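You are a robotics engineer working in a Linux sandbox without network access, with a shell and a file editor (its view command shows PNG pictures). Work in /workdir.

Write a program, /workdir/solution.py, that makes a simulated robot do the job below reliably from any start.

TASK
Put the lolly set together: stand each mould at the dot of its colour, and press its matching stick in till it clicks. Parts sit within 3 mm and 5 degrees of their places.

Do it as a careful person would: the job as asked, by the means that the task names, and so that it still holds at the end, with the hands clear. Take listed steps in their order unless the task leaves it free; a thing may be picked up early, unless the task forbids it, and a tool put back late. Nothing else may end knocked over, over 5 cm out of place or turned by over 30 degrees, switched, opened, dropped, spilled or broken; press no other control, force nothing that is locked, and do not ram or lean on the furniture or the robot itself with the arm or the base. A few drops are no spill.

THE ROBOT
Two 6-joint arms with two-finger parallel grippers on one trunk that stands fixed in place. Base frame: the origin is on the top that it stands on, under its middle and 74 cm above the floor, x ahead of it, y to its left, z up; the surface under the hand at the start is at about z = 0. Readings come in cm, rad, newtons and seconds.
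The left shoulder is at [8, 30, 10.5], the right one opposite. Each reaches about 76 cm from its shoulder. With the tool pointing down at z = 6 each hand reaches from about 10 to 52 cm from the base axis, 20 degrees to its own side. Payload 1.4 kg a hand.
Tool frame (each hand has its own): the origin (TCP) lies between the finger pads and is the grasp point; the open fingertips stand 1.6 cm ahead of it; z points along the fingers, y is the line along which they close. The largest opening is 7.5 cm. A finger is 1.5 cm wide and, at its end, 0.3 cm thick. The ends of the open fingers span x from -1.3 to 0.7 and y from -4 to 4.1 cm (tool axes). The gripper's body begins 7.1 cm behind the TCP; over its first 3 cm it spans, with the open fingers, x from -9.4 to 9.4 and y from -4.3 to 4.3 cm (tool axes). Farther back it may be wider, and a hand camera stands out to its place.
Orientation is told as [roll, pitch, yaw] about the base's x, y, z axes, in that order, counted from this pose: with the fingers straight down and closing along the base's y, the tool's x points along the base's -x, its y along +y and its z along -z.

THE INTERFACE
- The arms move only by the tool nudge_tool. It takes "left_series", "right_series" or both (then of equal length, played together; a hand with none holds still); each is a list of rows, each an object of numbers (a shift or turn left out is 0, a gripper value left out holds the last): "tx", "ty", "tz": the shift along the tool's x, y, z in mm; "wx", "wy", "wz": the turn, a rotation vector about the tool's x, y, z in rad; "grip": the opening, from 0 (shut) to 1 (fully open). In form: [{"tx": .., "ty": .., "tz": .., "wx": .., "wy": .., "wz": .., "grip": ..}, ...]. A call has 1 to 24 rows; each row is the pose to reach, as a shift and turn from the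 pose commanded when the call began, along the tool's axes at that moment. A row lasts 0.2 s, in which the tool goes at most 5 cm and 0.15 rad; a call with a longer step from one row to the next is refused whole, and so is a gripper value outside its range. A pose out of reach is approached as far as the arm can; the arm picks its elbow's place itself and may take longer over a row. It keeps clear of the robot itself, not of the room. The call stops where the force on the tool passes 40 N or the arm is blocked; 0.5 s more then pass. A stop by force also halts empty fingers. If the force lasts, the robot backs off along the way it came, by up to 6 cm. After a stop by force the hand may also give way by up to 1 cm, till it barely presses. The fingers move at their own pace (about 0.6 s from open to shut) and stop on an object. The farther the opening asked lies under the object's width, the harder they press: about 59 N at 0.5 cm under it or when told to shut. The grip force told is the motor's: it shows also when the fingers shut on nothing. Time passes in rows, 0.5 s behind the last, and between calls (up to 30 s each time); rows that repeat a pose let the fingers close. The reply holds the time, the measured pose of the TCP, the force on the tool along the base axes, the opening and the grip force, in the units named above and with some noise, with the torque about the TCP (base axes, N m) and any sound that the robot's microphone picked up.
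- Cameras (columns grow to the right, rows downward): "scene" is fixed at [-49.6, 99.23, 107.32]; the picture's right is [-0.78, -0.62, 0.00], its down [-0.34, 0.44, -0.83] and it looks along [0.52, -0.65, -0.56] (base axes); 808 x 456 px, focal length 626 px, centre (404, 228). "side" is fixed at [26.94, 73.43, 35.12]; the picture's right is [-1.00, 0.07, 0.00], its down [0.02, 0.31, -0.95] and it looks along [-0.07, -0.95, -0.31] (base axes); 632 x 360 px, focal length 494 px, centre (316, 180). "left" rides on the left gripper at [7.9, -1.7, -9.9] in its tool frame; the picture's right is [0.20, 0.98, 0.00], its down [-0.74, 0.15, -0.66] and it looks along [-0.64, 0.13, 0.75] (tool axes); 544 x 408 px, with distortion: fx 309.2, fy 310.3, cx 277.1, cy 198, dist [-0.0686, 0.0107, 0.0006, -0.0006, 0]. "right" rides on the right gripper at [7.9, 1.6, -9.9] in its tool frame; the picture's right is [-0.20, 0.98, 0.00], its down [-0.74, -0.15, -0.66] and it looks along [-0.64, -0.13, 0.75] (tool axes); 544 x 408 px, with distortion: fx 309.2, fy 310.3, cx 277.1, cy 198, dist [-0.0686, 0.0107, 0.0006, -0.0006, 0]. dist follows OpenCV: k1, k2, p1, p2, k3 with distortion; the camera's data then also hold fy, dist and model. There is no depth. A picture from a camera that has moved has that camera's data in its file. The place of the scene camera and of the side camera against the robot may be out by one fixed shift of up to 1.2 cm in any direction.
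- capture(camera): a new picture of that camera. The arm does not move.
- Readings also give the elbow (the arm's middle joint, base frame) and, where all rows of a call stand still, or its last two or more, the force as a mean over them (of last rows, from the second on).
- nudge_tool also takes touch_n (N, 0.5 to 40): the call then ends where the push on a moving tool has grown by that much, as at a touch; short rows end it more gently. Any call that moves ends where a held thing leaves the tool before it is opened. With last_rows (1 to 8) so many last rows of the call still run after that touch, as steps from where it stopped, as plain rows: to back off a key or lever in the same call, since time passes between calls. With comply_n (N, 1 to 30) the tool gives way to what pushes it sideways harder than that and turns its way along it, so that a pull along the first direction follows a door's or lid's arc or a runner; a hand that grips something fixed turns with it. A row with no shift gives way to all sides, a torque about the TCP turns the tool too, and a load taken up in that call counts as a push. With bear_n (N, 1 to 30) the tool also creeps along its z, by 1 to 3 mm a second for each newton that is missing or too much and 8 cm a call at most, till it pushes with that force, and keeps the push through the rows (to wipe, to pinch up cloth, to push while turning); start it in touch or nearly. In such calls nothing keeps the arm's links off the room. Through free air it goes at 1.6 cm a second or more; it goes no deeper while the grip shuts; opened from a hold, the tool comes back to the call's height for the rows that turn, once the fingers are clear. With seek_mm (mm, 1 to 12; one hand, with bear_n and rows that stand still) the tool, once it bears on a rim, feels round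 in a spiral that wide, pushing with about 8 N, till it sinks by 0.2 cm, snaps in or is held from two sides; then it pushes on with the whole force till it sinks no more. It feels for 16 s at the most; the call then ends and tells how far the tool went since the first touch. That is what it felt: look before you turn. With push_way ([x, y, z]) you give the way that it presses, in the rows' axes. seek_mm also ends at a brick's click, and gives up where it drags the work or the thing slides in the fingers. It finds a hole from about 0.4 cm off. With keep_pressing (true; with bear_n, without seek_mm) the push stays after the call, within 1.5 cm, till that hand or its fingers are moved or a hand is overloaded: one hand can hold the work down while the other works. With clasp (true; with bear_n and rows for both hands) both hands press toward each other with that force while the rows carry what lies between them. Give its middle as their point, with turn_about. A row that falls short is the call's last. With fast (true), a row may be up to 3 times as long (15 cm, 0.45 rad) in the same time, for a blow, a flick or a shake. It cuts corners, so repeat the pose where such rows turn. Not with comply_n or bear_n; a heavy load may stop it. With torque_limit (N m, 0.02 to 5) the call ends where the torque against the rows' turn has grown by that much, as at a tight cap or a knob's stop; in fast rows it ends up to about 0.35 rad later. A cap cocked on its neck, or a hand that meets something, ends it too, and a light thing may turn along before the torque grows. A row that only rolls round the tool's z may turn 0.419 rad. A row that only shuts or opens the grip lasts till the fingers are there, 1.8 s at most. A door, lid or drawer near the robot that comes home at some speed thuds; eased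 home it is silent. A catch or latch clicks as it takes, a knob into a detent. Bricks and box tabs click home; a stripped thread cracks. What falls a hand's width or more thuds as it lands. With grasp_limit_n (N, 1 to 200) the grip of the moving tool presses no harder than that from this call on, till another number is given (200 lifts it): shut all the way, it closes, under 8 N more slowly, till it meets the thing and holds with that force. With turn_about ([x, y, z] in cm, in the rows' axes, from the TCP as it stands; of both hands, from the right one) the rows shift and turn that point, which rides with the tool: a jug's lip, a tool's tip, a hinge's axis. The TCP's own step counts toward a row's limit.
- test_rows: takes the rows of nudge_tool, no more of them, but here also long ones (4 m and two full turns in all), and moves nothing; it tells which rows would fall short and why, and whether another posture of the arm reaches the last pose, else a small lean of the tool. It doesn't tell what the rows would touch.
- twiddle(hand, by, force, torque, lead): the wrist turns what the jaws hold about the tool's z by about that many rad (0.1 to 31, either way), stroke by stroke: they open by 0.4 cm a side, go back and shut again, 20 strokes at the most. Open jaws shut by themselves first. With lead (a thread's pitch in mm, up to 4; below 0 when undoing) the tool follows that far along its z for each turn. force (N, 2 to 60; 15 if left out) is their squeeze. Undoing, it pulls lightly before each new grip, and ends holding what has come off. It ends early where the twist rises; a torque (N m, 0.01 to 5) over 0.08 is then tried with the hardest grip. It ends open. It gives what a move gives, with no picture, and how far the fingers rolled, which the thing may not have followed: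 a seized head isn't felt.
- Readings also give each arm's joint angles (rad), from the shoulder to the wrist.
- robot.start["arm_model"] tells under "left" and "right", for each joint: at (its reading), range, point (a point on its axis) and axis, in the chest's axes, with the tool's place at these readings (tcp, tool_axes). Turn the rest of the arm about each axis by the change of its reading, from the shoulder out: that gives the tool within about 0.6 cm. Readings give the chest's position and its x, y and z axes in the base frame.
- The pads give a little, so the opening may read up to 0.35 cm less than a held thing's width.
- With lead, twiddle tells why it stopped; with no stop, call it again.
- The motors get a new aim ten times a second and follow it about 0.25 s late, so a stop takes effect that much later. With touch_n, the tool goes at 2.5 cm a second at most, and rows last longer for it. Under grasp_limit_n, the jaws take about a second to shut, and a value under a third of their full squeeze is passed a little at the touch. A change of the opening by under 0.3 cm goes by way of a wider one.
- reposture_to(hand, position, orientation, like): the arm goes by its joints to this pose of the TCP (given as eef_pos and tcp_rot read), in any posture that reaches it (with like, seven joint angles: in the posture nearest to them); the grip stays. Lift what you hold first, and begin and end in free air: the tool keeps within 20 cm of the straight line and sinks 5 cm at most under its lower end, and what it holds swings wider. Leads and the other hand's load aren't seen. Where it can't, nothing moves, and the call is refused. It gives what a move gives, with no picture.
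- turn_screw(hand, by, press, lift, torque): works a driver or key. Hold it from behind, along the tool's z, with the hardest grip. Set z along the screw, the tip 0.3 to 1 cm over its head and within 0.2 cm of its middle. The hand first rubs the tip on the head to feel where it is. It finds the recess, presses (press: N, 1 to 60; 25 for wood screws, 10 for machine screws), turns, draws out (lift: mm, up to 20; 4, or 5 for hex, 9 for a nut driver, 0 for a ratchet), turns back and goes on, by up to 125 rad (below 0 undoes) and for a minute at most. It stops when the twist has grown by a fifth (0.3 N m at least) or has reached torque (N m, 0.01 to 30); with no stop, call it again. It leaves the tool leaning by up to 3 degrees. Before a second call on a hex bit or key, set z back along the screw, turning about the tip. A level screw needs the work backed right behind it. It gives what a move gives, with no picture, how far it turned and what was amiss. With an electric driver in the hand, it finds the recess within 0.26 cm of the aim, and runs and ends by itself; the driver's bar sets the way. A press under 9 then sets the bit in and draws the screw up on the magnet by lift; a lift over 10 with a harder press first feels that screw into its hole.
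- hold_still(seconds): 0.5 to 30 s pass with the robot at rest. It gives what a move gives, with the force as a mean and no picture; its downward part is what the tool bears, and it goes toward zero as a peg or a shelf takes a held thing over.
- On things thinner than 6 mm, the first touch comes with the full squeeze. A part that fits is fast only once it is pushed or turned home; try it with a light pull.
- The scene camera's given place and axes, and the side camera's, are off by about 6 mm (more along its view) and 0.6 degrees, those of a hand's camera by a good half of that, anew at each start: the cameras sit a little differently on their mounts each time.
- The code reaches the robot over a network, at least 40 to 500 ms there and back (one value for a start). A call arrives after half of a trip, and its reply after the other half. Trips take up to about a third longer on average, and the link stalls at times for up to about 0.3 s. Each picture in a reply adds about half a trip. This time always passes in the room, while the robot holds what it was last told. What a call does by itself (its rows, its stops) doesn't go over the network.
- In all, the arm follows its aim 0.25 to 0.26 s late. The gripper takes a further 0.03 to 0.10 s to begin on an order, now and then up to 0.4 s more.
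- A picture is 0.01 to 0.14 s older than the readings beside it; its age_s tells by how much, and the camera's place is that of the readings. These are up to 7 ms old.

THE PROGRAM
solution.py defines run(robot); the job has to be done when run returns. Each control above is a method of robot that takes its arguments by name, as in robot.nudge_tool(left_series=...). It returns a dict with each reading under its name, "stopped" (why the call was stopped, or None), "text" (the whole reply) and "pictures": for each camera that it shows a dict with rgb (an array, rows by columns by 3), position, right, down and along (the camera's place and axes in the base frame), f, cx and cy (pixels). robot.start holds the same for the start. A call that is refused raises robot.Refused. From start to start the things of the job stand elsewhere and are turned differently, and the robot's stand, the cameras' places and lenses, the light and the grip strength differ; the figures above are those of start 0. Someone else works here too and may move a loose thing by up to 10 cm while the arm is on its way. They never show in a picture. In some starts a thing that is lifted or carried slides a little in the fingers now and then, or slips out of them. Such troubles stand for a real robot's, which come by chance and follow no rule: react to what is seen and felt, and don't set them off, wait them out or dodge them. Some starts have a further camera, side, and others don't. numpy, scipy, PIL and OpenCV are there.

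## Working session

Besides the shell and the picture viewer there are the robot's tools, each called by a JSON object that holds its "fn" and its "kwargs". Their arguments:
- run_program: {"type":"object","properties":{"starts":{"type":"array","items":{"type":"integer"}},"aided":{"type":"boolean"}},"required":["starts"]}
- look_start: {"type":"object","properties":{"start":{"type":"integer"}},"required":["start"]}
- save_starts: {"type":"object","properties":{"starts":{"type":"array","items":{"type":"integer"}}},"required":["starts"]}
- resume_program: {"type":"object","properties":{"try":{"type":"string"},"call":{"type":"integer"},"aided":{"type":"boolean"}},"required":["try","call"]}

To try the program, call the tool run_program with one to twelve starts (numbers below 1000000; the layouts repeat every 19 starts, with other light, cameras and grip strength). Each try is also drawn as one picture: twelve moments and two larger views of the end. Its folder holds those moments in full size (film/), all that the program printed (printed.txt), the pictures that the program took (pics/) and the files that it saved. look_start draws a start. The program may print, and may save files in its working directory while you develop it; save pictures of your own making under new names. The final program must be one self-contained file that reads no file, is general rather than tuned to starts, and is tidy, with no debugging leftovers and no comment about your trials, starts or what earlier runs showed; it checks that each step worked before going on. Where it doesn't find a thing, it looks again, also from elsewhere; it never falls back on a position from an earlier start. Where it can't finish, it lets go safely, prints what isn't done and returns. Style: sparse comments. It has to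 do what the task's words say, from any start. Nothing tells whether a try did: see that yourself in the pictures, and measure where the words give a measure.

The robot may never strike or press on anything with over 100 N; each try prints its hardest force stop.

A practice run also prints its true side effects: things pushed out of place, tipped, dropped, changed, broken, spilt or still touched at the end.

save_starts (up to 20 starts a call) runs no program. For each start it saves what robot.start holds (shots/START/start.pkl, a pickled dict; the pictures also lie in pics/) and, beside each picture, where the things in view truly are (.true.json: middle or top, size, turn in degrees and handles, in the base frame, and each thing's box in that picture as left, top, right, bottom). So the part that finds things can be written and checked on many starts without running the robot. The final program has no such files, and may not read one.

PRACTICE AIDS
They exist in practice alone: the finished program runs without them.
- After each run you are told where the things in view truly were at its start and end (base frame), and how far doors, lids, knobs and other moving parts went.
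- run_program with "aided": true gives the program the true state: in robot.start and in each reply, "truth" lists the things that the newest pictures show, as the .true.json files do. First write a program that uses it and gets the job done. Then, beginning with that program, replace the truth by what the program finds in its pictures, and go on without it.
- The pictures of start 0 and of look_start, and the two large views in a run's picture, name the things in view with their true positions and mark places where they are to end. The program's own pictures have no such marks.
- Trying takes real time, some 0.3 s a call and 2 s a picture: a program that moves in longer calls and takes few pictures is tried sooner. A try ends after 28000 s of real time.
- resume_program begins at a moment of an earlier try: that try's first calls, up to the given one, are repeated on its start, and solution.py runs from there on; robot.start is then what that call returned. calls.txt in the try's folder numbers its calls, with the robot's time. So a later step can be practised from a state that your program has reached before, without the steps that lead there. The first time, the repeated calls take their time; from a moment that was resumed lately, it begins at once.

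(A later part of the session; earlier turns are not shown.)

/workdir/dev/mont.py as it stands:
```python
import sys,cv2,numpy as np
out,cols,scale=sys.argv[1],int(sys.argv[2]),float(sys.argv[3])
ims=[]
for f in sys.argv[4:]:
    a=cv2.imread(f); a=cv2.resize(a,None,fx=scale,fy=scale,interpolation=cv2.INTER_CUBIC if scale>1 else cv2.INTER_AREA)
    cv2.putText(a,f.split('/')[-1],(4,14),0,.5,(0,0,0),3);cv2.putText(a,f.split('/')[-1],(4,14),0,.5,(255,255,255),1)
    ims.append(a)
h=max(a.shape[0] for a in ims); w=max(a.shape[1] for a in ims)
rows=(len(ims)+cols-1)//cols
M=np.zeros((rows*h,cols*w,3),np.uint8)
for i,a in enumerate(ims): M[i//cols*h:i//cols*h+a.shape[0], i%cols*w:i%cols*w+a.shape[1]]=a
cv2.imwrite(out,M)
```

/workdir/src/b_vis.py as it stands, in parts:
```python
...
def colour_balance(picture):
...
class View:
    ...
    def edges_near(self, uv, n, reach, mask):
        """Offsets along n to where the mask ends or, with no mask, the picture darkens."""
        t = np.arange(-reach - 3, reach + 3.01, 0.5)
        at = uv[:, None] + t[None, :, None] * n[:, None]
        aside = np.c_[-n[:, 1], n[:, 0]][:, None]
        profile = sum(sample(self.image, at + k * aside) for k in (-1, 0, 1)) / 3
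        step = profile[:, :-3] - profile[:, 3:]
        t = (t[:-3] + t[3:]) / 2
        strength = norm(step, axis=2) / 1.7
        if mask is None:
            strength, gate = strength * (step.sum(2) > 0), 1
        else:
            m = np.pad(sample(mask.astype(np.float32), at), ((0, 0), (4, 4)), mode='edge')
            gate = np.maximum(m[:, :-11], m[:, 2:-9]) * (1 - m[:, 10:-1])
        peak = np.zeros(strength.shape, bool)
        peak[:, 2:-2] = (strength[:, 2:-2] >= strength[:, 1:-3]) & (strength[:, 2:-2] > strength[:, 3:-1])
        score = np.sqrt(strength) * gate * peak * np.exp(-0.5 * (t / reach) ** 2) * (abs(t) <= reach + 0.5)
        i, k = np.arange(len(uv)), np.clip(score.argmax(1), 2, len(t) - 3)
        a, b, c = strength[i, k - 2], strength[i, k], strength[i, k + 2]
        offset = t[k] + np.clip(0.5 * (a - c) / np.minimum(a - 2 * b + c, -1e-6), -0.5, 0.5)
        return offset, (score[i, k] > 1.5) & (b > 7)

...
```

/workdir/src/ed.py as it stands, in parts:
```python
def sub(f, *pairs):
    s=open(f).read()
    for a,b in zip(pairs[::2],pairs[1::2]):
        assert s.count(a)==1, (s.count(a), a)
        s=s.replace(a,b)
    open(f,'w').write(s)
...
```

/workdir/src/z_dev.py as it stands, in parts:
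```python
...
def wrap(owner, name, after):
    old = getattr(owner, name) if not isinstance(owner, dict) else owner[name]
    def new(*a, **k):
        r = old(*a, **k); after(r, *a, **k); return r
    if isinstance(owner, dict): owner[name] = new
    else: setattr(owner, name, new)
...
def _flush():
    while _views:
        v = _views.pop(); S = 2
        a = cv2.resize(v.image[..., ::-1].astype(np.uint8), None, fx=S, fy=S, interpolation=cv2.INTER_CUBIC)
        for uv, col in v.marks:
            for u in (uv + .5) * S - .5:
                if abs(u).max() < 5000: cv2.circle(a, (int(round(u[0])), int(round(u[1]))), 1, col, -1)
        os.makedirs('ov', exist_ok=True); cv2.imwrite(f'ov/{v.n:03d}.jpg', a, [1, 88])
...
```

```bash
cd /workdir && cat src/c_arm.py
```

```text
# ---------------------------------------------------------------- arms

class Setback(Exception):
    """A step did not come off."""


class Chain:
    """An arm's kinematics, to tell which poses it reaches."""
    JOINTS = [0, 1, 3, 4, 5, 6]

    def __init__(self, model, chest):
        self.at = np.array(model['at'])[self.JOINTS]
        self.limits = np.array(model['range'])[self.JOINTS]
        self.points = np.array(model['point'])[self.JOINTS] + chest
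        axes = np.array(model['axis'], float)[self.JOINTS]
        self.axes = axes / norm(axes, axis=1)[:, None]
        self.tool = pose(Rotation.from_matrix(np.array(model['tool_axes']).T).as_matrix(), model['tcp'] + chest)

    def forward(self, q):
        T, points, axes = np.eye(4), [], []
        for angle, point, axis in zip(q - self.at, self.points, self.axes):
            points.append(apply(T, point))
            axes.append(T[:3, :3] @ axis)
            T = T @ turned(np.eye(4), rot(axis * angle), point)
        T = T @ self.tool
        return T, np.hstack([np.cross(axes, T[:3, 3] - points), axes]).T

    def solve(self, T, margin=0.04):
        q, weight = self.at.copy(), np.array([1, 1, 1, 20, 20, 20])
        q[0] += np.radians(heading(T[:3, 3] - self.points[0]) - heading(self.tool[:3, 3] - self.points[0]))
        for _ in range(40):
            F, J = self.forward(q)
            miss = np.append(T[:3, 3] - F[:3, 3], rotvec(T[:3, :3] @ F[:3, :3].T)) * weight
            if norm(miss) < 0.02:
                return q
            J = J * weight[:, None]
            d = np.linalg.solve(J.T @ J + 0.5 * np.eye(6), J.T @ miss)
            last = q
            q = np.clip(q + d * min(1, 0.5 / abs(d).max()), self.limits[:, 0] + margin, self.limits[:, 1] - margin)
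            if abs(q - last).max() < 1e-4:
                break
        return None


class Arm:
    def __init__(self, robot, side, readings):
        self.robot, self.side, self.readings = robot, side, readings
        self.chain = Chain(readings['arm_model'][side], np.array(readings['chest position'], float))
        self.base = self.chain.points[0] * [1, 1, 0]
        self.mount = MOUNTS[side]
        self.gains = colour_balance(readings['pictures'][side])
        self.bend = np.eye(4)  # the hand's true attitude against the one read
        self.aim = self.read()
        self.load = None
        self.clicked = False

    def read(self):
        R = Rotation.from_euler('xyz', self.readings[self.side + '_tcp_rot']).as_matrix()
        return pose(R @ DOWN, self.readings[self.side + '_eef_pos'])

    @property
    def pose(self):
        return self.read() @ self.bend

    @property
    def width(self):
        return self.readings[self.side + '_gripper_width']

    def view(self, picture):
        view = View(picture, self.gains)
        view.T = self.pose @ self.mount
        view.hidden = view.hiding(placed(self.pose, hand_solids(self.width)), 2)
        return view

    def look(self):
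        return self.view(self.robot.capture(camera=self.side)['pictures'][self.side])

    def calibrate(self, picture):
        mount, share = fit_mount(View(picture, self.gains), self.side, self.width)
        if share > 0.5:
            self.mount = mount
        return share > 0.5

    def level(self, view, T):
        """Corrects the hand's attitude by T, a pose seen to be tilted but known to be level."""
        before = self.pose
        fix = turned(np.eye(4), onto(T[:3, 2], UP), before[:3, 3])
        self.bend = inv(self.read()) @ fix @ before
        view.T = fix @ view.T
        return fix @ T

    def reaches(self, T):
        return self.chain.solve(T @ inv(self.bend)) is not None

    def leaning(self, T, pivot=None, most=60):
        """T, leant outwards about the pivot as little as the wrist's range allows."""
        out = (T[:3, 3] - self.base) * [1, 1, 0]
        axis = np.cross(out / norm(out), UP)
        for lean in np.radians([a for a in (*range(12), *range(12, 61, 3)) if a <= most]):
            L = turned(T, rot(axis * lean), T[:3, 3] if pivot is None else pivot)
            if self.reaches(L):
                return L
        raise Setback(f'the {self.side} hand cannot reach {np.round(T[:3, 3])}')

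    def play(self, aims, grip=None, **options):
        """Sends commanded poses as rows; false if the arm was stopped or fell short."""
        for first in range(0, len(aims), 24):
            rows = []
            for T in aims[first:first + 24]:
                D = inv(self.aim) @ T
                values = np.append(10 * D[:3, 3], rotvec(D)).tolist()
                rows.append(dict(zip(('tx', 'ty', 'tz', 'wx', 'wy', 'wz'), values)))
                if grip is not None:
                    rows[-1]['grip'] = float(np.clip(grip / 7.5, 0, 1))
            reply = self.robot.nudge_tool(**{self.side + '_series': rows}, **options)
            self.readings.update(reply)
            self.aim = T
            self.clicked |= 'snap' in reply['text'] or 'click' in reply['text']
            if reply['stopped'] or 'out of reach' in reply['text']:
                self.aim = self.read()
                return False
        return True

    def line(self, start, end, step):
        distance, angle = apart(start, end)
        n = int(max(1, np.ceil(distance / step), np.ceil(angle / 7)))
        return [between(start, end, (i + 1) / n) for i in range(n)]

    def move(self, *goals, step=3.0, grip=None):
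        aims = [self.aim]
        for goal in goals:
            aims += self.line(aims[-1], goal @ inv(self.bend), step)
        if not self.play(aims[1:] + aims[-1:], grip):
            raise Setback(f'the {self.side} arm was stopped')

    def nudge(self, goal, firm=1.0):
        """Moves by what is missing to the goal, which takes up the arm's sag and lag."""
        now, target = self.read(), goal @ inv(self.bend)
        most = firm * np.array([0.5, 0.5, 0.9])
        lead = np.clip(self.aim[:3, 3] - now[:3, 3], -most, most)
        twist = np.clip(rotvec(self.aim[:3, :3] @ now[:3, :3].T), -0.03 * firm, 0.03 * firm)
        aim = pose(rot(twist) @ target[:3, :3], target[:3, 3] + lead)
        return self.play(self.line(self.aim, aim, 1.0) + [aim])

    def settle(self, goal, within=0.1, tries=4):
        for _ in range(tries):
            distance, angle = apart(self.pose, goal)
            if distance < within and angle < 7 * within or not self.nudge(goal):
                break

    def grip(self, width):
        self.play([self.aim] * 4, width)
        return self.width

    def take(self, kind, colour, T):
        """Shuts the fingers on a part at T, which squares it between the pads."""
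        grip = inv(self.pose) @ T
        across = max(grip[:3, :2].T, key=lambda axis: abs(axis[1]))
        grip = pose(onto(across, np.array([0, np.sign(across[1]), 0]))) @ grip
        grip[1, 3] = 0
        self.grip(0)
        self.load = kind, colour, grip
```

```bash
cd /workdir && cat src/d_job.py; cat src/z_dev.py; cat src/ed.py 2>/dev/null || cat ed.py
```

```text
# ---------------------------------------------------------------- the job

# The tool's pose in a part's frame.
SIDE_GRIP = {'mould': pose(rx(-90), [0, 0.8, -6.6]) @ tool([0, 0, 0], -90, 15)}
TOP_GRIP = {'mould': tool([0, 0, -0.3], 0, 10), 'stick': tool([0, 0, 2.9], 0, 15)}
HANDOVER = pose(rx(55), [24, -1, 17])
PARKED = {'left': tool([26, 24, 17], -45), 'right': tool([20, -30, 18])}
LOOKOUTS = {'left': [(35, 18, -80), (35, 6, -80)], 'right': [(34, -16, 0), (36, -45, -70), (36, -45, 0)]}


class Job:
    def __init__(self, robot):
        self.robot = robot
        readings = dict(robot.start)
        self.left, self.right = (Arm(robot, side, readings) for side in ('left', 'right'))
        self.parts = {}  # where loose parts were last seen, by (kind, colour)
        self.fitted = set()
        self.stand = self.slots = None

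    # ---- knowing where things are

    def seat(self, colour):
        return self.stand @ shift(0, self.slots[colour], SEAT_Z)

    def solids(self, keep=lambda kind, colour: True):
        known = {**self.parts, **{key: self.seat(key[1]) for key in self.fitted}}
        return [P for key, T in known.items() if keep(*key) for P in placed(T, SHAPES[key[0]])]

    def others(self, view, kind, colour):
        """Pixels to ignore when looking for a part: the hand and its like-coloured mate."""
        solids = self.solids(lambda k, c: c == colour and k != kind)
        if self.stand is not None:
            solids.append(apply(self.stand, DOT[0] + [DOT_X, self.slots[colour], 0]))
        return view.hiding(solids)

    def see_stand(self, arm, view):
        solids = self.solids(lambda *key: key in self.fitted)
        if arm.load:
            kind, _, grip = arm.load
            solids += placed(arm.pose @ grip, SHAPES[kind])
        hidden = view.hiding(solids, 4)
        guesses = stand_guesses(view, self.slots)
        if self.slots:
            guesses = guesses[:1] + [(self.stand, self.slots, ())]
        fits = [(*fit_stand(view, T, slots, hidden, dots), slots) for T, slots, dots in guesses]
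        T, share, slots = max(fits, key=lambda fit: fit[1], default=(None, 0, None))
        if share < 0.45 or tilt(T[:3, 2]) > 10:
            return False
        self.stand, self.slots = arm.level(view, T), slots
        return True

    def see_part(self, view, kind, colour):
        T, score = find_part(view, kind, colour, self.others(view, kind, colour))
        if score > 0.45:
            self.parts[kind, colour] = T
        return score > 0.45

    def see_load(self, arm, view, floor=-9.0, fresh=False):
        """Measures how the held part sits in the fingers; the last measure stays unless it has slid."""
        kind, colour, grip = arm.load
        closing = abs(grip[1, :3]) > 0.7
        loose = 3 if fresh else 1
        sigma = np.append(np.where(closing, 0.01 * loose, 0.6), np.where(closing, 6.0, 0.15 * loose))
        before, hidden = arm.pose @ grip, self.others(view, kind, colour)
        T, share = fit_part(view, kind, colour, before, sigma, hidden, floor, reaches=(20, 12, 8, 5, 3, 2))
        if share < 0.45:
            raise Setback(f'the {colour} {kind} is not seen in the hand')
        rim = ring(4.8, 2.6, 0)
        if fresh or norm(view.project(apply(T, rim)) - view.project(apply(before, rim)), axis=1).mean() > 2:
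            arm.load = kind, colour, inv(arm.pose) @ T
        return arm.pose @ arm.load[2]

    def look_at(self, arm, x, y, yaw):
        spot = np.array([x, y, 18.0]) - rz(yaw) @ [5, 0, 0]
        self.travel(arm, arm.leaning(tool(spot, yaw)))
        return arm.look()

    def survey(self):
        for arm in (self.left, self.right):
            arm.calibrate(self.robot.start['pictures'][arm.side])
            arm.move(arm.leaning(shift(z=18 - arm.pose[2, 3]) @ arm.pose))
            for x, y, yaw in LOOKOUTS[arm.side]:
                view = self.look_at(arm, x, y, yaw)
                if arm is self.right and self.stand is None:
                    self.see_stand(arm, view)
                kind = 'mould' if arm is self.left else 'stick'
                for colour in COLOURS:
                    if (kind, colour) not in self.parts:
                        self.see_part(view, kind, colour)
            self.travel(arm, arm.leaning(PARKED[arm.side]))

    # ---- moving about

    def travel(self, arm, goal, grip=None):
        """Goes up, across and down, clear of all known things."""
        start = arm.pose
        a, b = start[:2, 3], goal[:2, 3]
        points = [[*a, 3.5]] + [p for P in self.solids() for p in P]
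        if self.stand is not None:
            points += list(apply(self.stand, PLATE[0]))
        points = np.array(points)
        t = np.clip((points[:, :2] - a) @ (b - a) / (norm(b - a) ** 2 + 1e-9), 0, 1)
        near = norm(points[:, :2] - a - t[:, None] * (b - a), axis=1) < 7
        below = 1.6
        if arm.load:
            kind, _, held = arm.load
            below = max(T[2, 3] - apply(T @ held, np.vstack(SHAPES[kind]))[:, 2].min() for T in (start, goal))
        height = points[near, 2].max() + below + 1.5
        n = int(norm(b - a) / 8) + 1
        route = [between(start, goal, i / n) for i in range(n + 1)]
        route = [arm.leaning(shift(z=max(height - T[2, 3], 0)) @ T) for T in route]
        arm.move(*route, goal, grip=grip)

    def either_way(self, arm, T, grip):
        """Of a part's two like poses, the one that the arm grips with the least turn of its wrist."""
        out = T[:3, 3] - arm.base
        return min((T, T @ HALF_TURN), key=lambda P: (P @ grip)[:3, 0] @ out)

    # ---- picking

    def pick(self, arm, kind, colour):
        def gripping():
            T = self.parts[kind, colour]
            if kind == 'mould':
                T = T if T[2, 1] > 0 else T @ HALF_TURN
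                return turned(T, onto(T[:3, 1], UP), middle(kind, T)) @ SIDE_GRIP[kind]
            return self.either_way(arm, T, TOP_GRIP[kind]) @ TOP_GRIP[kind]

        opening = 7.5 if kind == 'mould' else 3.6
        self.travel(arm, arm.leaning(shift(z=7) @ gripping()), opening)
        for height in (3.5, 0, 0):
            before = gripping()
            if not self.see_part(arm.look(), kind, colour):
                raise Setback(f'the {colour} {kind} is not where it was')
            goal = arm.leaning(shift(z=height) @ gripping())
            if height or apart(arm.pose, goal)[0] > 1:
                arm.move(goal, step=1.5)
            arm.settle(goal, 0.15, 3)
        T = self.parts.pop((kind, colour))
        arm.take(kind, colour, T)
        start = arm.pose
        for rise in (2, 4, 6.5):
            arm.nudge(arm.leaning(shift(z=rise) @ start, T[:3, 3] - 0.8 * UP))
        self.see_load(arm, arm.look(), T[2, 3] if kind == 'stick' else -9, True)

    def hand_over(self):
        left, right = self.left, self.right
        kind, colour, grip = left.load
        if grip[2, 1] > 0:
            grip = grip @ HALF_TURN
            left.load = kind, colour, grip
        self.travel(left, HANDOVER @ inv(grip))
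        T = self.see_load(left, left.look())
        grip = left.load[2]
        self.travel(right, right.leaning(T @ TOP_GRIP[kind] @ shift(z=-9)), 4.8)
        for back in (4.5, 0, 0):
            view = right.look()
            hand = placed(inv(grip), hand_solids(left.width))
            hidden = view.hiding(placed(T, hand))
            if back:
                blobs = view.blobs(colour, view.hidden, 100)
                blob = min(blobs, key=lambda b: norm(centroid(b) - view.project(middle(kind, T))))
                T, _ = centred(view, kind, T, blob, hidden)
            for _ in range(2):
                hidden = view.hiding(placed(T, hand))
                T, share = fit_part(view, kind, colour, T, [1, 1, 1, 6, 6, 6], hidden)
            if share < 0.5:
                raise Setback(f'the {colour} {kind} is not seen for the handover')
            goal = T @ TOP_GRIP[kind] @ shift(z=-back)
            if apart(right.pose, goal)[0] > 1:
                right.move(goal, step=1.5)
            right.settle(goal, 0.15, 3)
        right.take(kind, colour, T)
        left.grip(7.5)
        left.load = None
        left.move(left.pose @ shift(2, 0, -6))
        self.see_load(right, right.look(), fresh=True)
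        self.travel(left, left.leaning(PARKED['left']))

    # ---- fitting

    def over_seat(self, height):
        """The right tool's pose that holds its load so high over the seat."""
        kind, colour, grip = self.right.load
        seat = self.either_way(self.right, self.seat(colour), inv(grip))
        mouth = PLATE_Z - SEAT_Z if kind == 'mould' else 0
        pivot = apply(seat, [0, 0, max(mouth, height - LENGTH[kind])])
        return self.right.leaning(seat @ shift(z=height) @ inv(grip), pivot)

    def measure(self):
        view = self.right.look()
        if not self.see_stand(self.right, view):
            raise Setback('the stand is not seen')
        self.see_load(self.right, view, self.stand[2, 3] + PLATE_Z + 0.2)
        kind, colour, grip = self.right.load
        seat = self.either_way(self.right, self.seat(colour), inv(grip))
        return inv(seat) @ self.right.pose @ grip

    def release(self, opening):
        arm = self.right
        kind, colour, _ = arm.load
        arm.grip(opening)
        arm.load = None
        self.fitted.add((kind, colour))
        arm.move(arm.leaning(shift(z=4.5) @ arm.pose), step=1.5)
        arm.look()

    def step_to(self, height, firm=1.0):
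        self.right.nudge(self.over_seat(height), firm)
        return self.measure()

    def line_up(self, high, low, point, within, firm=1.0):
        """Creeps down between two heights till a point of the load is over its place."""
        for height in np.linspace(high, low, 6):
            off = self.step_to(height, firm)
            if (abs(apply(off, [0, 0, point])[:2]) < within).all() and abs(heading(off[:3, 0])) < 1.5:
                break

    def stand_mould(self, colour):
        arm = self.right
        self.pick(self.left, 'mould', colour)
        self.hand_over()
        self.travel(arm, self.over_seat(8.5))
        self.measure()
        for _ in range(4):
            self.step_to(7.2)
            self.line_up(6.5, 6.0, -8.8, [0.13, 0.08])
            if self.step_to(4.2)[2, 3] > 5.0:
                continue
            for height in (2.5, 1.2, 0.4, -0.4):
                off = self.step_to(height)
            if off[2, 3] < 0.2:
                break
        else:
            raise Setback(f'the {colour} mould does not go in')
        self.release(4.2)

    def press_stick(self, colour):
        arm = self.right
        self.pick(arm, 'stick', colour)
        self.travel(arm, self.over_seat(7.7))
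        self.measure()
        arm.clicked = False
        self.line_up(6.9, 6.3, -5.75, [0.4, 0.3])
        for height in (4.5, 3.2, 2.0):
            self.step_to(height, 2)
        self.line_up(1.4, 0.9, -0.7, [0.12, 0.08], 2)
        for depth in (0.3, -0.3, -0.8, -1.3, -1.8, -2.3):
            if arm.clicked:
                break
            self.step_to(depth, 2.5)
        if not arm.clicked:
            raise Setback(f'the {colour} stick does not click')
        arm.move(arm.pose)
        self.release(3.0)

    def run(self):
        self.survey()
        order = sorted(COLOURS, key=lambda colour: -self.seat(colour)[1, 3])
        for colour in order:
            self.stand_mould(colour)
        for colour in order:
            self.press_stick(colour)
        self.travel(self.right, self.right.leaning(PARKED['right']))


def run(robot):
    Job(robot).run()


# ======== dev hooks
import os, traceback, time
np.set_printoptions(precision=2, suppress=True, linewidth=200)
_moves = []; _f = None; _n = [0]; _truth = {}
def tr(*a):
    _f.write(' '.join(str(x) for x in a) + '\n'); _f.flush()
def pv(T): return f'{T[:3,3]} {np.degrees(rotvec(T))}'
class Spy:
    def __init__(s, r): s.r = r; s.start = r.start; s.Refused = r.Refused
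    def __getattr__(s, name):
        def call(**k):
            r = getattr(s.r, name)(**k); _n[0] += 1
            for t in r.get('truth', []) or []: _truth[t['name']] = t
            if name != 'capture':
                ex = [l for l in r['text'].split('\n') if l and not l.startswith(('left_', 'right_', 'time', 'chest')) and 'joints allow' not in l]
                if ex or r['stopped']: tr(f'  #{_n[0]} TEXT', r['stopped'], ex)
            return r
        return call
def wrap(owner, name, after):
    old = getattr(owner, name) if not isinstance(owner, dict) else owner[name]
    def new(*a, **k):
        r = old(*a, **k); after(r, *a, **k); return r
    if isinstance(owner, dict): owner[name] = new
    else: setattr(owner, name, new)
def announce(owner, name):
    old = getattr(owner, name)
    def new(s, *a, **k):
        tr(f'#{_n[0]} t={s.left.readings["time"]} == {name}', [x.side if isinstance(x, Arm) else x for x in a if isinstance(x, (str, Arm))]); return old(s, *a, **k)
    setattr(owner, name, new)
def _played(r, s, aims, grip=None, **k):
    R = s.read(); A = aims[-1]; _moves.append((s.side, A, R, s.readings[s.side + '_joint angles'], s.readings[s.side + '_wrist_force'], s.readings[s.side + '_torque'], len(aims), _n[0]))
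    tr(f'  #{_n[0]} {s.side[0]} n={len(aims)} at {R[:3,3]} off {R[:3,3]-A[:3,3]} {np.degrees(rotvec(R[:3,:3]@A[:3,:3].T))} F {np.array(s.readings[s.side+"_wrist_force"])} w {s.width}', k or '')
wrap(Arm, 'play', _played)
_views = []
def _looked(v, s): v.n = _n[0]; v.side = s.side; v.marks = []; _flush(); _views.append(v)
wrap(Arm, 'look', _looked)
def _flush():
    while _views:
        v = _views.pop(); S = 2
        a = cv2.resize(v.image[..., ::-1].astype(np.uint8), None, fx=S, fy=S, interpolation=cv2.INTER_CUBIC)
        for uv, col in v.marks:
            for u in (uv + .5) * S - .5:
                if abs(u).max() < 5000: cv2.circle(a, (int(round(u[0])), int(round(u[1]))), 1, col, -1)
        os.makedirs('ov', exist_ok=True); cv2.imwrite(f'ov/{v.n:03d}.jpg', a, [1, 88])
def mark(v, P, col):
    if hasattr(v, 'marks'): v.marks.append((v.project(P), col))
def mark_part(v, kind, T, col=(255, 255, 0)): mark(v, apply(T, v.outline(SHAPES[kind], T)[0]), col)
_last = {}
wrap(globals(), 'fit_part', lambda r, v, kind, *a, **k: _last.update(part=r, view=v, kind=kind))
wrap(globals(), 'fit_stand', lambda r, *a, **k: _last.setdefault('stands', []).append(round(float(r[1]), 2)))
def _found(r, v, kind, colour, *a, **k):
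    if r[0] is None: return tr(f'  #{_n[0]} find {colour} {kind}: none')
    mark_part(v, kind, r[0]); T = r[0]; t = _truth.get(f'{colour} lolly {kind}')
    tr(f'  #{_n[0]} find {colour} {kind} {r[1]:.2f} mid {middle(kind,T)} zaxis {T[:3,2]} xhead {heading(T[:3,0]):.1f}', (t['centre'], t['yaw']) if t else '')
wrap(globals(), 'find_part', _found)
def _stand(r, s, arm, v):
    t = _truth.get('lolly stand')
    if r:
        mark(v, apply(s.stand, np.vstack([PLATE[0]] + [HOLE[0] + [0, y, 0] for y in SLOT_YS])), (255, 0, 255))
        tr(f'  #{_n[0]} stand {_last.pop("stands", None)} {s.stand[:3,3]} {heading(s.stand[:3,0]):.1f} bend {np.degrees(rotvec(arm.bend))}', (t['centre'], t['yaw'] + 90) if t else '')
    else: tr(f'  #{_n[0]} stand NOT SEEN', _last.pop('stands', None))
wrap(Job, 'see_stand', _stand)
def _load(T, s, arm, v, *a, **k):
    mark_part(v, arm.load[0], T); tr(f'  #{_n[0]} load {_last["part"][1]:.2f} tool in part {pv(inv(arm.load[2]) @ pose(DOWN))} raw {pv(inv(_last["part"][0]) @ arm.pose @ pose(DOWN))}')
wrap(Job, 'see_load', _load)
wrap(Job, 'measure', lambda r, s, *a, **k: tr(f'  #{_n[0]} MEASURE {pv(r)} tip {apply(r, [0, 0, -LENGTH[s.right.load[0]]])}'))
wrap(Arm, 'calibrate', lambda r, s, p: tr('calibrate', r, s.mount[:3, 3]))
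for _name in ('survey', 'pick', 'hand_over', 'stand_mould', 'press_stick', 'release', 'travel'): announce(Job, _name)
_run = run
def run(robot):
    global _f
    _f = open('trace.txt', 'w'); t0 = time.process_time()
    for t in robot.start.get('truth', []): _truth[t['name']] = t
    try: _run(Spy(robot))
    except Exception:
        tr(traceback.format_exc()); print(traceback.format_exc().split('\n')[-2])
    import pickle; pickle.dump((_moves, {k: v for k, v in robot.start.items() if k != 'pictures'}), open('moves.pkl', 'wb'))
    _flush(); print('calls', _n[0], 'cpu', round(time.process_time() - t0))
def sub(f, *pairs):
    s=open(f).read()
    for a,b in zip(pairs[::2],pairs[1::2]):
        assert s.count(a)==1, (s.count(a), a)
        s=s.replace(a,b)
    open(f,'w').write(s)
def between(f, start, end, new):
    s=open(f).read(); i=s.index(start); j=s.index(end,i+1) if end else len(s)
    open(f,'w').write(s[:i]+new+s[j:])
```

```bash
cd /workdir && ls src dev runs shots && cat src/build.sh && cat src/a_geo.py && cat dev/ov.py
```

```text
dev:
base.py
core.py
e1.py
e2.py
e3.py
e4.py
e5.py
fing.py
fing2.py
kg.py
m1.py
mg.py
mont.py
ov.py
prof.py
sg.py
vis.py

runs:
002_start1
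003_start4
004_start1
004_start2
005_start4
006_start4
007_start4
008_start4
009_start4
010_start0
010_start3
010_start5
010_start6
010_start7
010_start8

shots:
0
1
10
11
12
13
14
15
16
17
18
2
3
4
5
6
7
8
9

src:
a_geo.py
b_vis.py
build.sh
c_arm.py
d_job.py
ed.py
z_dev.py
#!/bin/sh
cd /workdir/src
cat a_geo.py b_vis.py c_arm.py d_job.py > ../solution.py
[ "$1" = final ] || cat z_dev.py >> ../solution.py
python -c "import sys; sys.path.insert(0,'/workdir'); import solution"
"""Puts the lolly set together. Lengths are in cm, poses are 4x4 matrices.

The left hand picks up a lying mould and hands it to the right, which stands it in its
slot. The right hand then presses in the sticks. All fine moves are steered by fitting
the parts' outlines to the hand cameras' pictures.
"""
from itertools import permutations

import cv2
import numpy as np
from numpy.linalg import inv, norm
from scipy.spatial.transform import Rotation


# ---------------------------------------------------------------- geometry

UP = np.array([0.0, 0.0, 1.0])
DOWN = np.diag([-1.0, 1.0, -1.0])


def rot(vector):
    return cv2.Rodrigues(np.asarray(vector, float))[0]


def rotvec(R):
    return Rotation.from_matrix(R[:3, :3]).as_rotvec()


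def rx(degrees):
    return rot([np.radians(degrees), 0, 0])


def ry(degrees):
    return rot([0, np.radians(degrees), 0])


def rz(degrees):
    return rot([0, 0, np.radians(degrees)])


def pose(R=None, p=(0, 0, 0)):
    T = np.eye(4)
    if R is not None:
        T[:3, :3] = R
    T[:3, 3] = p
    return T


def shift(x=0.0, y=0.0, z=0.0):
    return pose(None, (x, y, z))


def tool(p, yaw=0.0, lean=0.0):
    return pose(rz(yaw) @ ry(-lean) @ DOWN, p)


def apply(T, points):
    return np.asarray(points, float) @ T[:3, :3].T + T[:3, 3]


def placed(T, solids):
    return [apply(T, P) for P in solids]


def turned(T, R, pivot):
    return pose(R, pivot - R @ pivot) @ T


def between(A, B, t):
    R = A[:3, :3] @ rot(t * rotvec(A[:3, :3].T @ B[:3, :3]))
    return pose(R, (1 - t) * A[:3, 3] + t * B[:3, 3])


def apart(A, B):
    """Distance and angle (degrees) between two poses."""
    return norm(A[:3, 3] - B[:3, 3]), np.degrees(norm(rotvec(A[:3, :3].T @ B[:3, :3])))


def heading(v):
    return np.degrees(np.arctan2(v[1], v[0]))


def tilt(v):
    return np.degrees(np.arccos(np.clip(v[2], -1, 1)))


def onto(a, b):
    """The least rotation that takes direction a to b."""
    axis = np.cross(a, b)
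    return rot(axis / (norm(axis) + 1e-12) * np.arctan2(norm(axis), a @ b))


def ring(w, d, z, r=0.0):
    corners = ((1, 1), (-1, 1), (-1, -1), (1, -1))
    arc = np.radians([0, 30, 60, 90] if r else [0])
    return np.array([[sx * (w / 2 - r) + r * np.cos(a), sy * (d / 2 - r) + r * np.sin(a), z]
                     for k, (sx, sy) in enumerate(corners) for a in arc + k * np.pi / 2])


def block(w, d, z0, z1, r=0.0):
    return np.vstack([ring(w, d, z0, r), ring(w, d, z1, r)])


def loop(corners, gap):
    """Points along a closed polygon, with its direction at each."""
    points, ways = [], []
    for a, e in zip(corners, np.roll(corners, -1, 0) - corners):
        n = max(1, round(norm(e) / gap))
        points += [a + e * (i + 0.5) / n for i in range(n)]
        ways += [e] * n
    return np.array(points), np.array(ways)


# ---------------------------------------------------------------- the set and the hand

# Hue ranges with their least saturation, in pictures balanced on the table's wood.
COLOURS = {'red': [(-25, 17, 0.32)], 'yellow': [(38.5, 68, 0.38), (33, 40, 0.88)],
           'green': [(80, 168, 0.34)], 'blue': [(202, 250, 0.42)]}
WOOD = np.array([1.0, 0.734, 0.43])

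# A part's frame: x across its width, z up as assembled, origin where cap and mouth meet.
HALF_TURN = pose(rz(180))
SHAPES = {
    'mould': [np.vstack([ring(4.8, 2.6, 0, 0.47), ring(4.16, 2.28, -8.8, 0.5)])],
    'stick': [block(5.2, 3.0, 0, 0.2, 0.18),
              np.vstack([block(2.32, 1.17, 0.2, 4.2, 0.36), ring(2.2, 1.06, 4.4, 0.3),
                         ring(1.98, 0.82, 4.5, 0.18), ring(1.62, 0.46, 4.55)]),
              block(4.2, 2.0, -0.7, 0, 0.3),
              block(1.2, 0.25, -5.75, -0.7)]}
LENGTH = {'mould': 8.8, 'stick': 5.75}
RESTS = {'mould': [pose(ry(90) @ rz(90), [0, 0, 1.8])], 'stick': [shift(z=7.55)]}
INNER_RIM = loop(ring(4.37, 2.17, 0, 0.25), 0.1)

# The stand's frame: y along the row of slots, dots towards -x, origin on the table.
PLATE_Z, SEAT_Z, PITCH, DOT_X, DOT_R = 6.3, 9.65, 5.2, -3.48, 0.69
SLOT_YS = PITCH * (np.arange(4) - 1.5)
PLATE = loop(ring(9.0, 23.4, PLATE_Z)[::-1], 0.35)
HOLE = loop(ring(4.74, 2.62, PLATE_Z), 0.25)
DOT = loop(np.array([rz(-a) @ [DOT_R + 0.01, 0, PLATE_Z] for a in range(0, 360, 18)]), 1.0)

# Sections of a finger: z, front x, back x, inner y, outer y (tool axes, from the pad).
FINGER = [(1.6, 0.64, -0.44, 0.02, 0.29), (0.23, 0.67, -1.65, 0.01, 0.51),
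          (-1.17, 0.68, -2.92, 0.09, 0.76), (-3.31, 0.69, -4.83, 0.22, 1.63),
          (-5.38, 0.66, -7.5, 0.34, 2.53), (-6.26, 0.67, -9.0, 0.27, 2.52)]
MOUNTS = {'left': pose(rot(np.radians([-34.33, -27.98, 74.70])), [7.92, -1.58, -9.95]),
          'right': pose(rot(np.radians([-29.50, -36.28, 96.80])), [7.88, 1.68, -9.92])}


def finger_solids(width):
    solids = []
    for side in (1, -1):
        cuts = [np.array([[x, side * (width / 2 + y), z] for x, y in
                          ((front, inner), (front, outer), (back, inner + 0.25), (back, inner))])
                for z, front, back, inner, outer in FINGER]
        solids += [np.vstack(pair) for pair in zip(cuts, cuts[1:])]
    return solids


def hand_solids(width):
    palm = block(6.0, max(width + 5.4, 9.0), -8.0, -6.0) + [-2.25, 0, 0]
    return finger_solids(width) + [palm]


import sys,cv2,numpy as np,glob
# ov.py run cols scale [x,y,w,h] n...
run=glob.glob(f'/workdir/runs/{sys.argv[1]}*')[0]; cols=int(sys.argv[2]); sc=float(sys.argv[3]); rest=sys.argv[4:]
box=None
if ',' in rest[0]: box=[2*int(x) for x in rest[0].split(',')]; rest=rest[1:]
ims=[]
for n in rest:
    a=cv2.imread(f'{run}/ov/{int(n):03d}.jpg')
    if box: a=a[box[1]:box[1]+box[3],box[0]:box[0]+box[2]]
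    a=cv2.resize(a,None,fx=sc/2,fy=sc/2,interpolation=cv2.INTER_AREA if sc<2 else cv2.INTER_CUBIC)
    cv2.putText(a,n,(4,14),0,.5,(0,0,0),3);cv2.putText(a,n,(4,14),0,.5,(255,255,255),1); ims.append(a)
h=max(a.shape[0] for a in ims); w=max(a.shape[1] for a in ims)
M=np.zeros(((len(ims)+cols-1)//cols*h,cols*w,3),np.uint8)
for i,a in enumerate(ims): M[i//cols*h:i//cols*h+a.shape[0], i%cols*w:i%cols*w+a.shape[1]]=a
cv2.imwrite('/workdir/v/a.png',M)
```

View /workdir/start0/pics/000_scene.png

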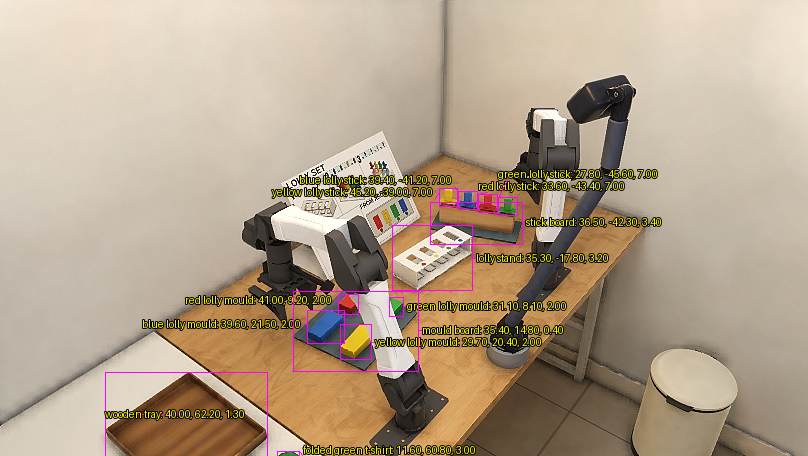

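```bash
cd /workdir && for s in 0 3 6 7; do echo == $s; tail -n 22 runs/010_start$s/trace.txt | grep -v '^  File\|^    ' | cut -c1-220; done; ls runs/010_start0 runs/010_start0/pics | head -30
```

```text
== 0
<run_path>.Setback: the blue mould is not seen in the hand

== 3
<run_path>.Setback: the blue mould is not seen in the hand

== 6
<run_path>.Setback: the blue mould is not seen in the hand

== 7
<run_path>.Setback: the left hand cannot reach [30.  6.  2.]

runs/010_start0:
calls.txt
film
film.png
moves.pkl
ov
pics
printed.txt
solution.py
trace.txt

runs/010_start0/pics:
000_left.json
000_left.png
000_right.json
000_right.png
000_scene.json
000_scene.png
000_side.json
000_side.png
004_left.json
004_left.png
006_left.json
006_left.png
012_right.json
012_right.png
014_right.json
014_right.png
017_right.json
017_right.png
```

```bash
cd /workdir && for s in 0 3 6 7; do echo == $s; grep -B8 Traceback runs/010_start$s/trace.txt | cut -c1-200; done; cat runs/010_start0/pics/004_left.json; tail -n 5 runs/010_start0/calls.txt | cut -c1-300
```

```text
== 0
  #202 r n=12 at [22.8  -8.08 21.92] off [ 0.14 -0.06  0.17] [-0.26 -0.4  -0.13] F [ 2.3 -0.3  0.3] w 4.8 
  #204 r n=4 at [23.59 -4.72 19.35] off [-0.05 -0.05  0.4 ] [ 0.33 -0.19  0.05] F [ 1.2 -0.4  1.2] w 4.8 
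  #205 r n=2 at [23.58 -4.67 19.04] off [-0.12 -0.05  0.49] [ 0.66 -0.39  0.11] F [0.4 0.1 1.8] w 4.8 
  #207 r n=4 at [24.77 -1.35 16.7 ] off [ 0.1  -0.11  0.55] [ 0.43 -0.43  0.35] F [ 0.8 -1.2  0.5] w 4.8 
  #208 r n=2 at [24.68 -1.27 16.06] off [ 0.11 -0.14  0.46] [ 0.42 -0.22  0.36] F [0.6 0.  0.6] w 4.8 
  #210 r n=4 at [24.75 -1.23 16.07] off [ 0.18 -0.1   0.47] [ 0.44 -0.11  0.08] F [-0.5  1.   0.6] w 2.53 
  #211 l n=4 at [24.01  4.98 13.65] off [ 0.03 -0.01 -0.1 ] [0.39 0.53 0.09] F [ 0.6 -0.6  0. ] w 7.44 
  #212 l n=4 at [24.01 10.79 15.61] off [ 0.05 -0.01 -0.51] [0.74 0.16 0.23] F [-1.4 -0.7 -2.9] w 7.44 
Traceback (most recent call last):
== 3
  #219 r n=12 at [22.74 -8.01 21.77] off [ 0.25 -0.01 -0.04] [-0.6  -0.09 -0.67] F [ 1.5 -0.1  0.7] w 4.78 
  #221 r n=4 at [21.41 -4.78 21.34] off [-0.1  -0.17 -0.28] [-0.38  0.77  0.29] F [-1.1 -0.6 -2.4] w 4.78 
  #222 r n=2 at [21.56 -4.59 21.48] off [-0.05 -0.14 -0.41] [-0.57  0.99  0.23] F [-0.4 -2.1 -2.3] w 4.78 
  #224 r n=5 at [22.63 -1.04 19.44] off [ 0.08 -0.08  0.37] [ 0.38 -0.4   0.02] F [0.4 0.  0.6] w 4.78 
  #225 r n=2 at [22.67 -0.98 19.  ] off [ 0.19 -0.11  0.29] [ 0.29 -0.26  0.02] F [1.3 0.1 1.5] w 4.78 
  #227 r n=4 at [22.65 -0.88 19.09] off [ 0.17 -0.01  0.38] [ 0.47 -0.23  0.16] F [ 1.2 -1.   0.3] w 2.5 
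  #228 l n=4 at [23.94  5.07 13.57] off [-0.02  0.07 -0.11] [ 0.26  0.52 -0.02] F [ 1.  -0.2  0.6] w 7.45 
  #229 l n=4 at [23.87 10.96 15.38] off [-0.03  0.02 -0.55] [ 0.57 -0.03  0.16] F [-1.4 -0.5 -1.2] w 7.45 
Traceback (most recent call last):
== 6
  #225 load 0.61 tool in part [ 0.11  0.   -0.41] [  0.23 -10.64   0.2 ] raw [ 0.1   0.01 -0.4 ] [  0.29 -10.58   0.21]
  #225 MEASURE [-0.01  0.    3.99] [-0.32  0.8  -0.05] tip [-0.13 -0.05 -4.81]
  #226 r n=3 at [ 33.11 -19.48  11.86] off [-0.14  0.2  -0.07] [-0.33  0.61  0.05] F [2.6 1.4 0.7] w 2.5 
  #227 stand [1.0, 1.0] [ 33.01 -11.7    0.17] 0.1 bend [0.46 2.34 0.  ] ([32.3, -12.1, 3.2], 5.0)
  #227 load 0.52 tool in part [ 0.11  0.   -0.41] [  0.23 -10.64   0.2 ] raw [ 0.11  0.01 -0.41] [  0.27 -10.62   0.22]
  #227 MEASURE [-0.03  0.01  2.45] [ 0.01 -0.03  0.29] tip [-0.02  0.01 -6.35]
  #228 r n=3 at [ 33.2  -19.61  10.72] off [-0.08  0.08  0.03] [-0.21  0.41  0.08] F [2.4 0.5 1.1] w 2.5 
  #229 stand [0.87, 0.87] [ 33.07 -11.76   0.14] -0.1 bend [ 0.62  2.32 -0.03] ([32.3, -12.1, 3.2], 5.0)
Traceback (most recent call last):
== 7
  #131 l n=4 at [30.17 12.55  6.68] off [0.09 0.15 0.38] [-0.15 -0.49 -0.25] F [-0.4 -0.7  1.5] w 7.51 
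  #132 l n=2 at [29.96 12.41  6.08] off [-0.04  0.15  0.16] [ 0.14 -0.23 -0.07] F [-0.1  0.5 -1.1] w 7.51 
  #133 l n=2 at [29.97 12.42  6.09] off [-0.15  0.17 -0.05] [0.42 0.04 0.11] F [-0.6  1.4  0. ] w 7.51 
  #134 l n=2 at [30.04 12.46  6.11] off [-0.2   0.22 -0.24] [0.65 0.25 0.07] F [-1.  -0.4 -0.2] w 7.51 
  #135 find green mould 0.70 mid [30.01 10.05  1.98] zaxis [-0.04 -1.   -0.06] xhead -2.4 ([29.6, 9.6, 2.0], -91.0)
  #136 l n=4 at [30.13 12.29  3.2 ] off [0.02 0.04 0.42] [-0.26 -0.49 -0.04] F [ 0.3 -0.1  1.9] w 7.51 
  #137 l n=2 at [30.12 12.28  2.64] off [0.04 0.06 0.29] [-0.04 -0.27 -0.1 ] F [0.5 0.4 1. ] w 7.51 
  #138 find green mould 0.57 mid [29.83  8.68  1.25] zaxis [ 0.11  0.99 -0.04] xhead 173.9 ([29.6, 9.6, 2.0], -91.0)
Traceback (most recent call last):
{"position": [30.86, 30.47, 27.39], "right": [0.9235, 0.3816, 0.0391], "down": [0.2552, -0.6872, 0.6802], "along": [0.2865, -0.6181, -0.7321], "f": 309.2, "cx": 277.1, "cy": 198.0, "fy": 310.3, "dist": [-0.0686, 0.0107, 0.0006, -0.0006, 0], "model": "radial", "age_s": 0.039}209 255.0 s capture
210 256.9 s nudge_tool
211 258.6 s nudge_tool
212 260.0 s nudge_tool
213 260.1 s capture
```

```bash
cd /workdir && python dev/mont.py v/a.png 2 1.3 runs/010_start0/pics/213_right.png runs/010_start3/pics/230_right.png runs/010_start6/pics/229_right.png runs/010_start7/pics/138_left.png
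```

```text
[ WARN:0@0.010] global loadsave.cpp:275 findDecoder imread_('runs/010_start0/pics/213_right.png'): can't open/read file: check file path/integrity
Traceback (most recent call last):
  File "/workdir/dev/mont.py", line 5, in <module>
    a=cv2.imread(f); a=cv2.resize(a,None,fx=scale,fy=scale,interpolation=cv2.INTER_CUBIC if scale>1 else cv2.INTER_AREA)
                       ~~~~~~~~~~^^^^^^^^^^^^^^^^^^^^^^^^^^^^^^^^^^^^^^^^^^^^^^^^^^^^^^^^^^^^^^^^^^^^^^^^^^^^^^^^^^^^^^^
cv2.error: OpenCV(4.12.0) /io/opencv/modules/imgproc/src/resize.cpp:4208: error: (-215:Assertion failed) !ssize.empty() in function 'resize'
```

View /workdir/v/a.png

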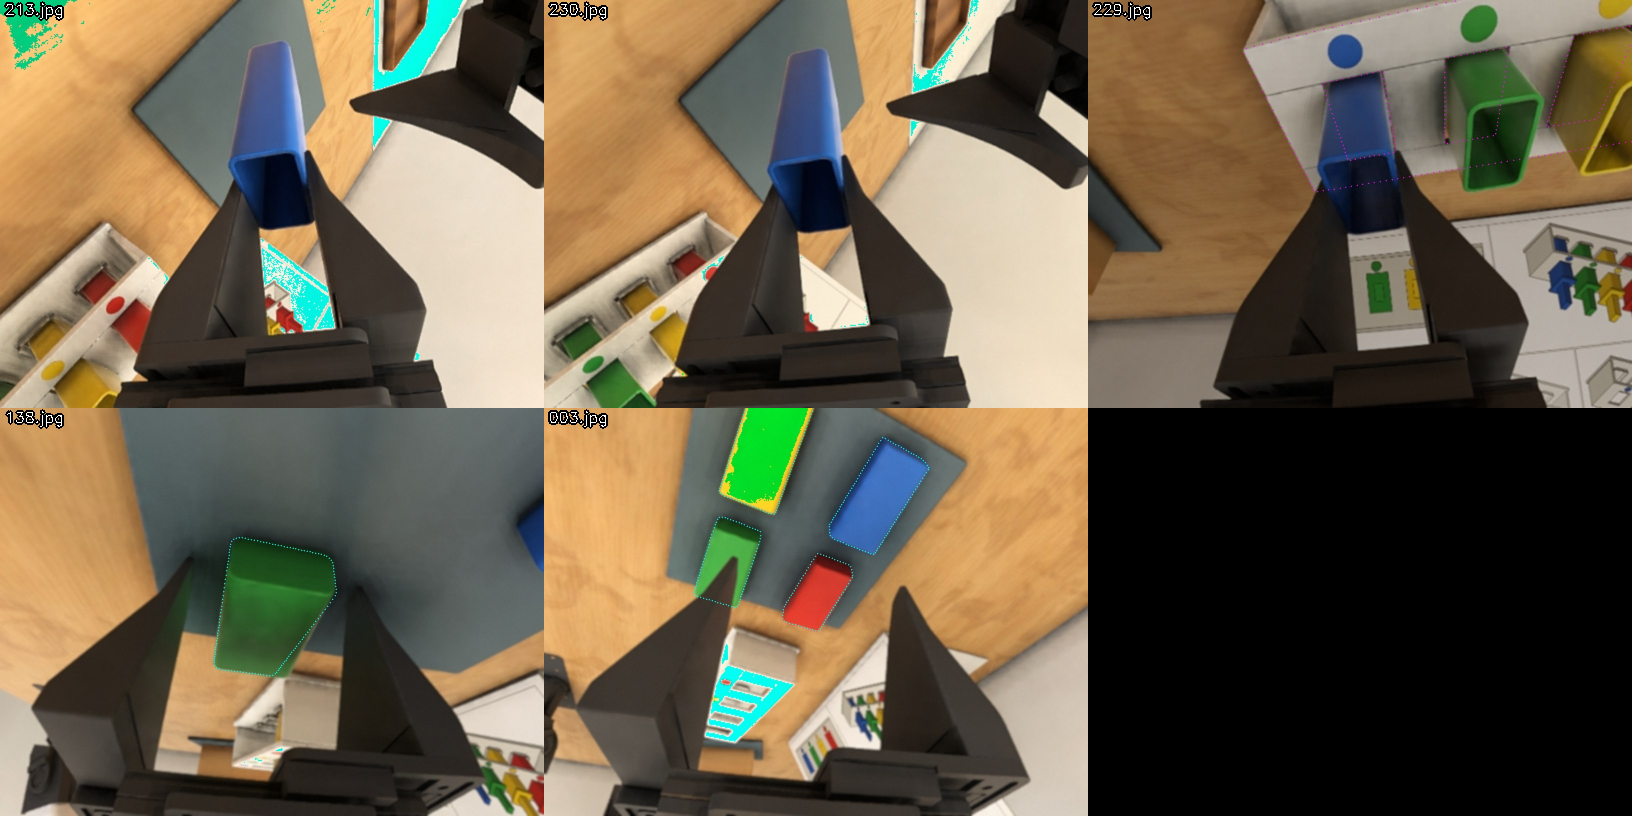

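```bash
cd /workdir/src && python - <<'E'
from ed import *
sub('z_dev.py',
"v.image[..., ::-1].astype(np.uint8)", "np.clip(v.image[..., ::-1], 0, 255).astype(np.uint8)",
"def _looked(v, s): v.n = _n[0]; v.side = s.side;", "def _looked(v, s): v.n = _n[0]; v.side = s.side; v.gains = s.gains; v.hid0 = np.packbits(v.hidden);",
"wrap(globals(), 'fit_stand',", """_vlog = []; _depth = [0]
def vlog(name):
    old = globals()[name]
    def new(v, *a, **k):
        _depth[0] += 1; T = v.T.copy()
        try: r = old(v, *a, **k)
        finally: _depth[0] -= 1
        if not _depth[0] and hasattr(v, 'n'):
            import zlib
            pk = lambda x: ('mask', zlib.compress(np.packbits(x).tobytes())) if isinstance(x, np.ndarray) and x.dtype == bool and x.ndim == 2 else x
            _vlog.append((name, v.n, v.side, v.gains, T, pk(v.hidden), [pk(x) for x in a], k, r, dict(_truth)))
        return r
    globals()[name] = new
for _name in ('fit_part', 'find_part', 'fit_stand'): vlog(_name)
wrap(globals(), 'fit_stand',""",
"    _flush(); print(", "    pickle.dump(_vlog, open('vlog.pkl', 'wb'))\n    _flush(); print(")
sub('b_vis.py',
"gate = np.maximum(m[:, :-11], m[:, 2:-9]) * (1 - m[:, 10:-1])",
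"gate = (0.5 + 0.5 * np.maximum(m[:, :-11], m[:, 2:-9])) * (1 - m[:, 10:-1])")
E
cat ../dev/prof.py | head -20; ls ../runs/010_start0/pics | tail -4; cd ..; python - <<'E'
import sys,json,glob,cv2,numpy as np
sys.path.insert(0,'.')
import solution as S
# hue/sat histogram of all pixels over many pictures, after balance
H=np.zeros((72,20))
for run in sorted(glob.glob('runs/010_*')):
    for side in ('left','right'):
        g=S.colour_balance({'rgb':cv2.imread(f'{run}/pics/000_{side}.png')[...,::-1]})
        for f in sorted(glob.glob(f'{run}/pics/*_{side}.png'))[::6]:
            im=cv2.GaussianBlur((cv2.imread(f)[...,::-1]*g).astype(np.float32),(0,0),.7)/255
            h,s,v=cv2.split(cv2.cvtColor(im,cv2.COLOR_RGB2HSV)); k=s*v>.04
            H+=np.histogram2d(h[k],s[k],[72,20],[[0,360],[0,1]])[0]
    print(run,g)
L=np.log10(H+1)
for j in range(19,0,-1): print(f'{j*.05:.2f}',''.join(' .:-=+*#%@'[int(np.clip((x-2)*2,0,9))] for x in L[:,j]))
print('     '+''.join(f'{h:<6d}' for h in range(0,360,30)))
E
```

```text
import cv2,numpy as np,glob
np.set_printoptions(linewidth=220,suppress=True)
def prof(f,p,q):
    a=cv2.imread(f)[...,::-1].astype(np.float32)
    n=int(max(abs(p[0]-q[0]),abs(p[1]-q[1])))+1
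    xs=np.linspace(p[0],q[0],n).round().astype(int); ys=np.linspace(p[1],q[1],n).round().astype(int)
    c=a[ys,xs]; h=cv2.cvtColor(c[None]/255,cv2.COLOR_RGB2HSV)[0]
    print(f[-14:],p,q)
    for k,m in enumerate((1,100,100)): print(' '+'hsv'[k],' '.join('%3d'%round(x*m) for x in h[:,k]))
241_right.json
241_right.png
245_right.json
245_right.png
runs/010_start0 [1.02 1.   0.98]
runs/010_start3 [1.07 1.01 0.92]
runs/010_start5 [0.97 1.01 1.02]
runs/010_start6 [0.91 1.01 1.08]
runs/010_start7 [0.99 1.   1.01]
runs/010_start8 [1.04 1.   0.95]
0.95 =     -==:             .                    ::                         .
0.90 =:    .=+=            .:.                  .--                          
0.85 +=.   .-++:           .-:                  -:.                          
0.80 *+:.  :=++-           :-:                  --.                         .
0.75 ++:...:-+=:          .:--                  =-.                         -
0.70 =+:.:---+-.        .:::--                 :+=.                          
0.65 -+-:-+=-=-      .:::--==-                 =+=.                          
0.60 :+-:-*#==-     ....:===+=                 -==:                          
0.55 .==--*@==:       ..:-=++-.                :-=:                          
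0.50 .==--+%==:.   ....::-==-:.                .-=:                          
0.45 .-=-=+*=-:........:----::.                .-=-                          
0.40 .-===**=-:........:---:...                .:--.                         
0.35 .:-=+#*=-:.   ...::--:....                ::-::                         
0.30  .-=+#*=-:.  ...:::::....                .::--..                        
0.25  .:-+##+=:...::::::::.  .               .::.:-...                       
0.20  .:-+*#*=:::::::::::.     ..      ..  .--:..:::..                       
0.15  ..:=*#%*-::::::::.       .....:-::--===:...:::.                        
0.10   ..-+#%#+--::::..           .:-==++++=-.  .:::..                       
0.05    .-+###+-::..            .::-------:     ....                         
     0     30    60    90    120   150   180   210   240   270   300   330   
```

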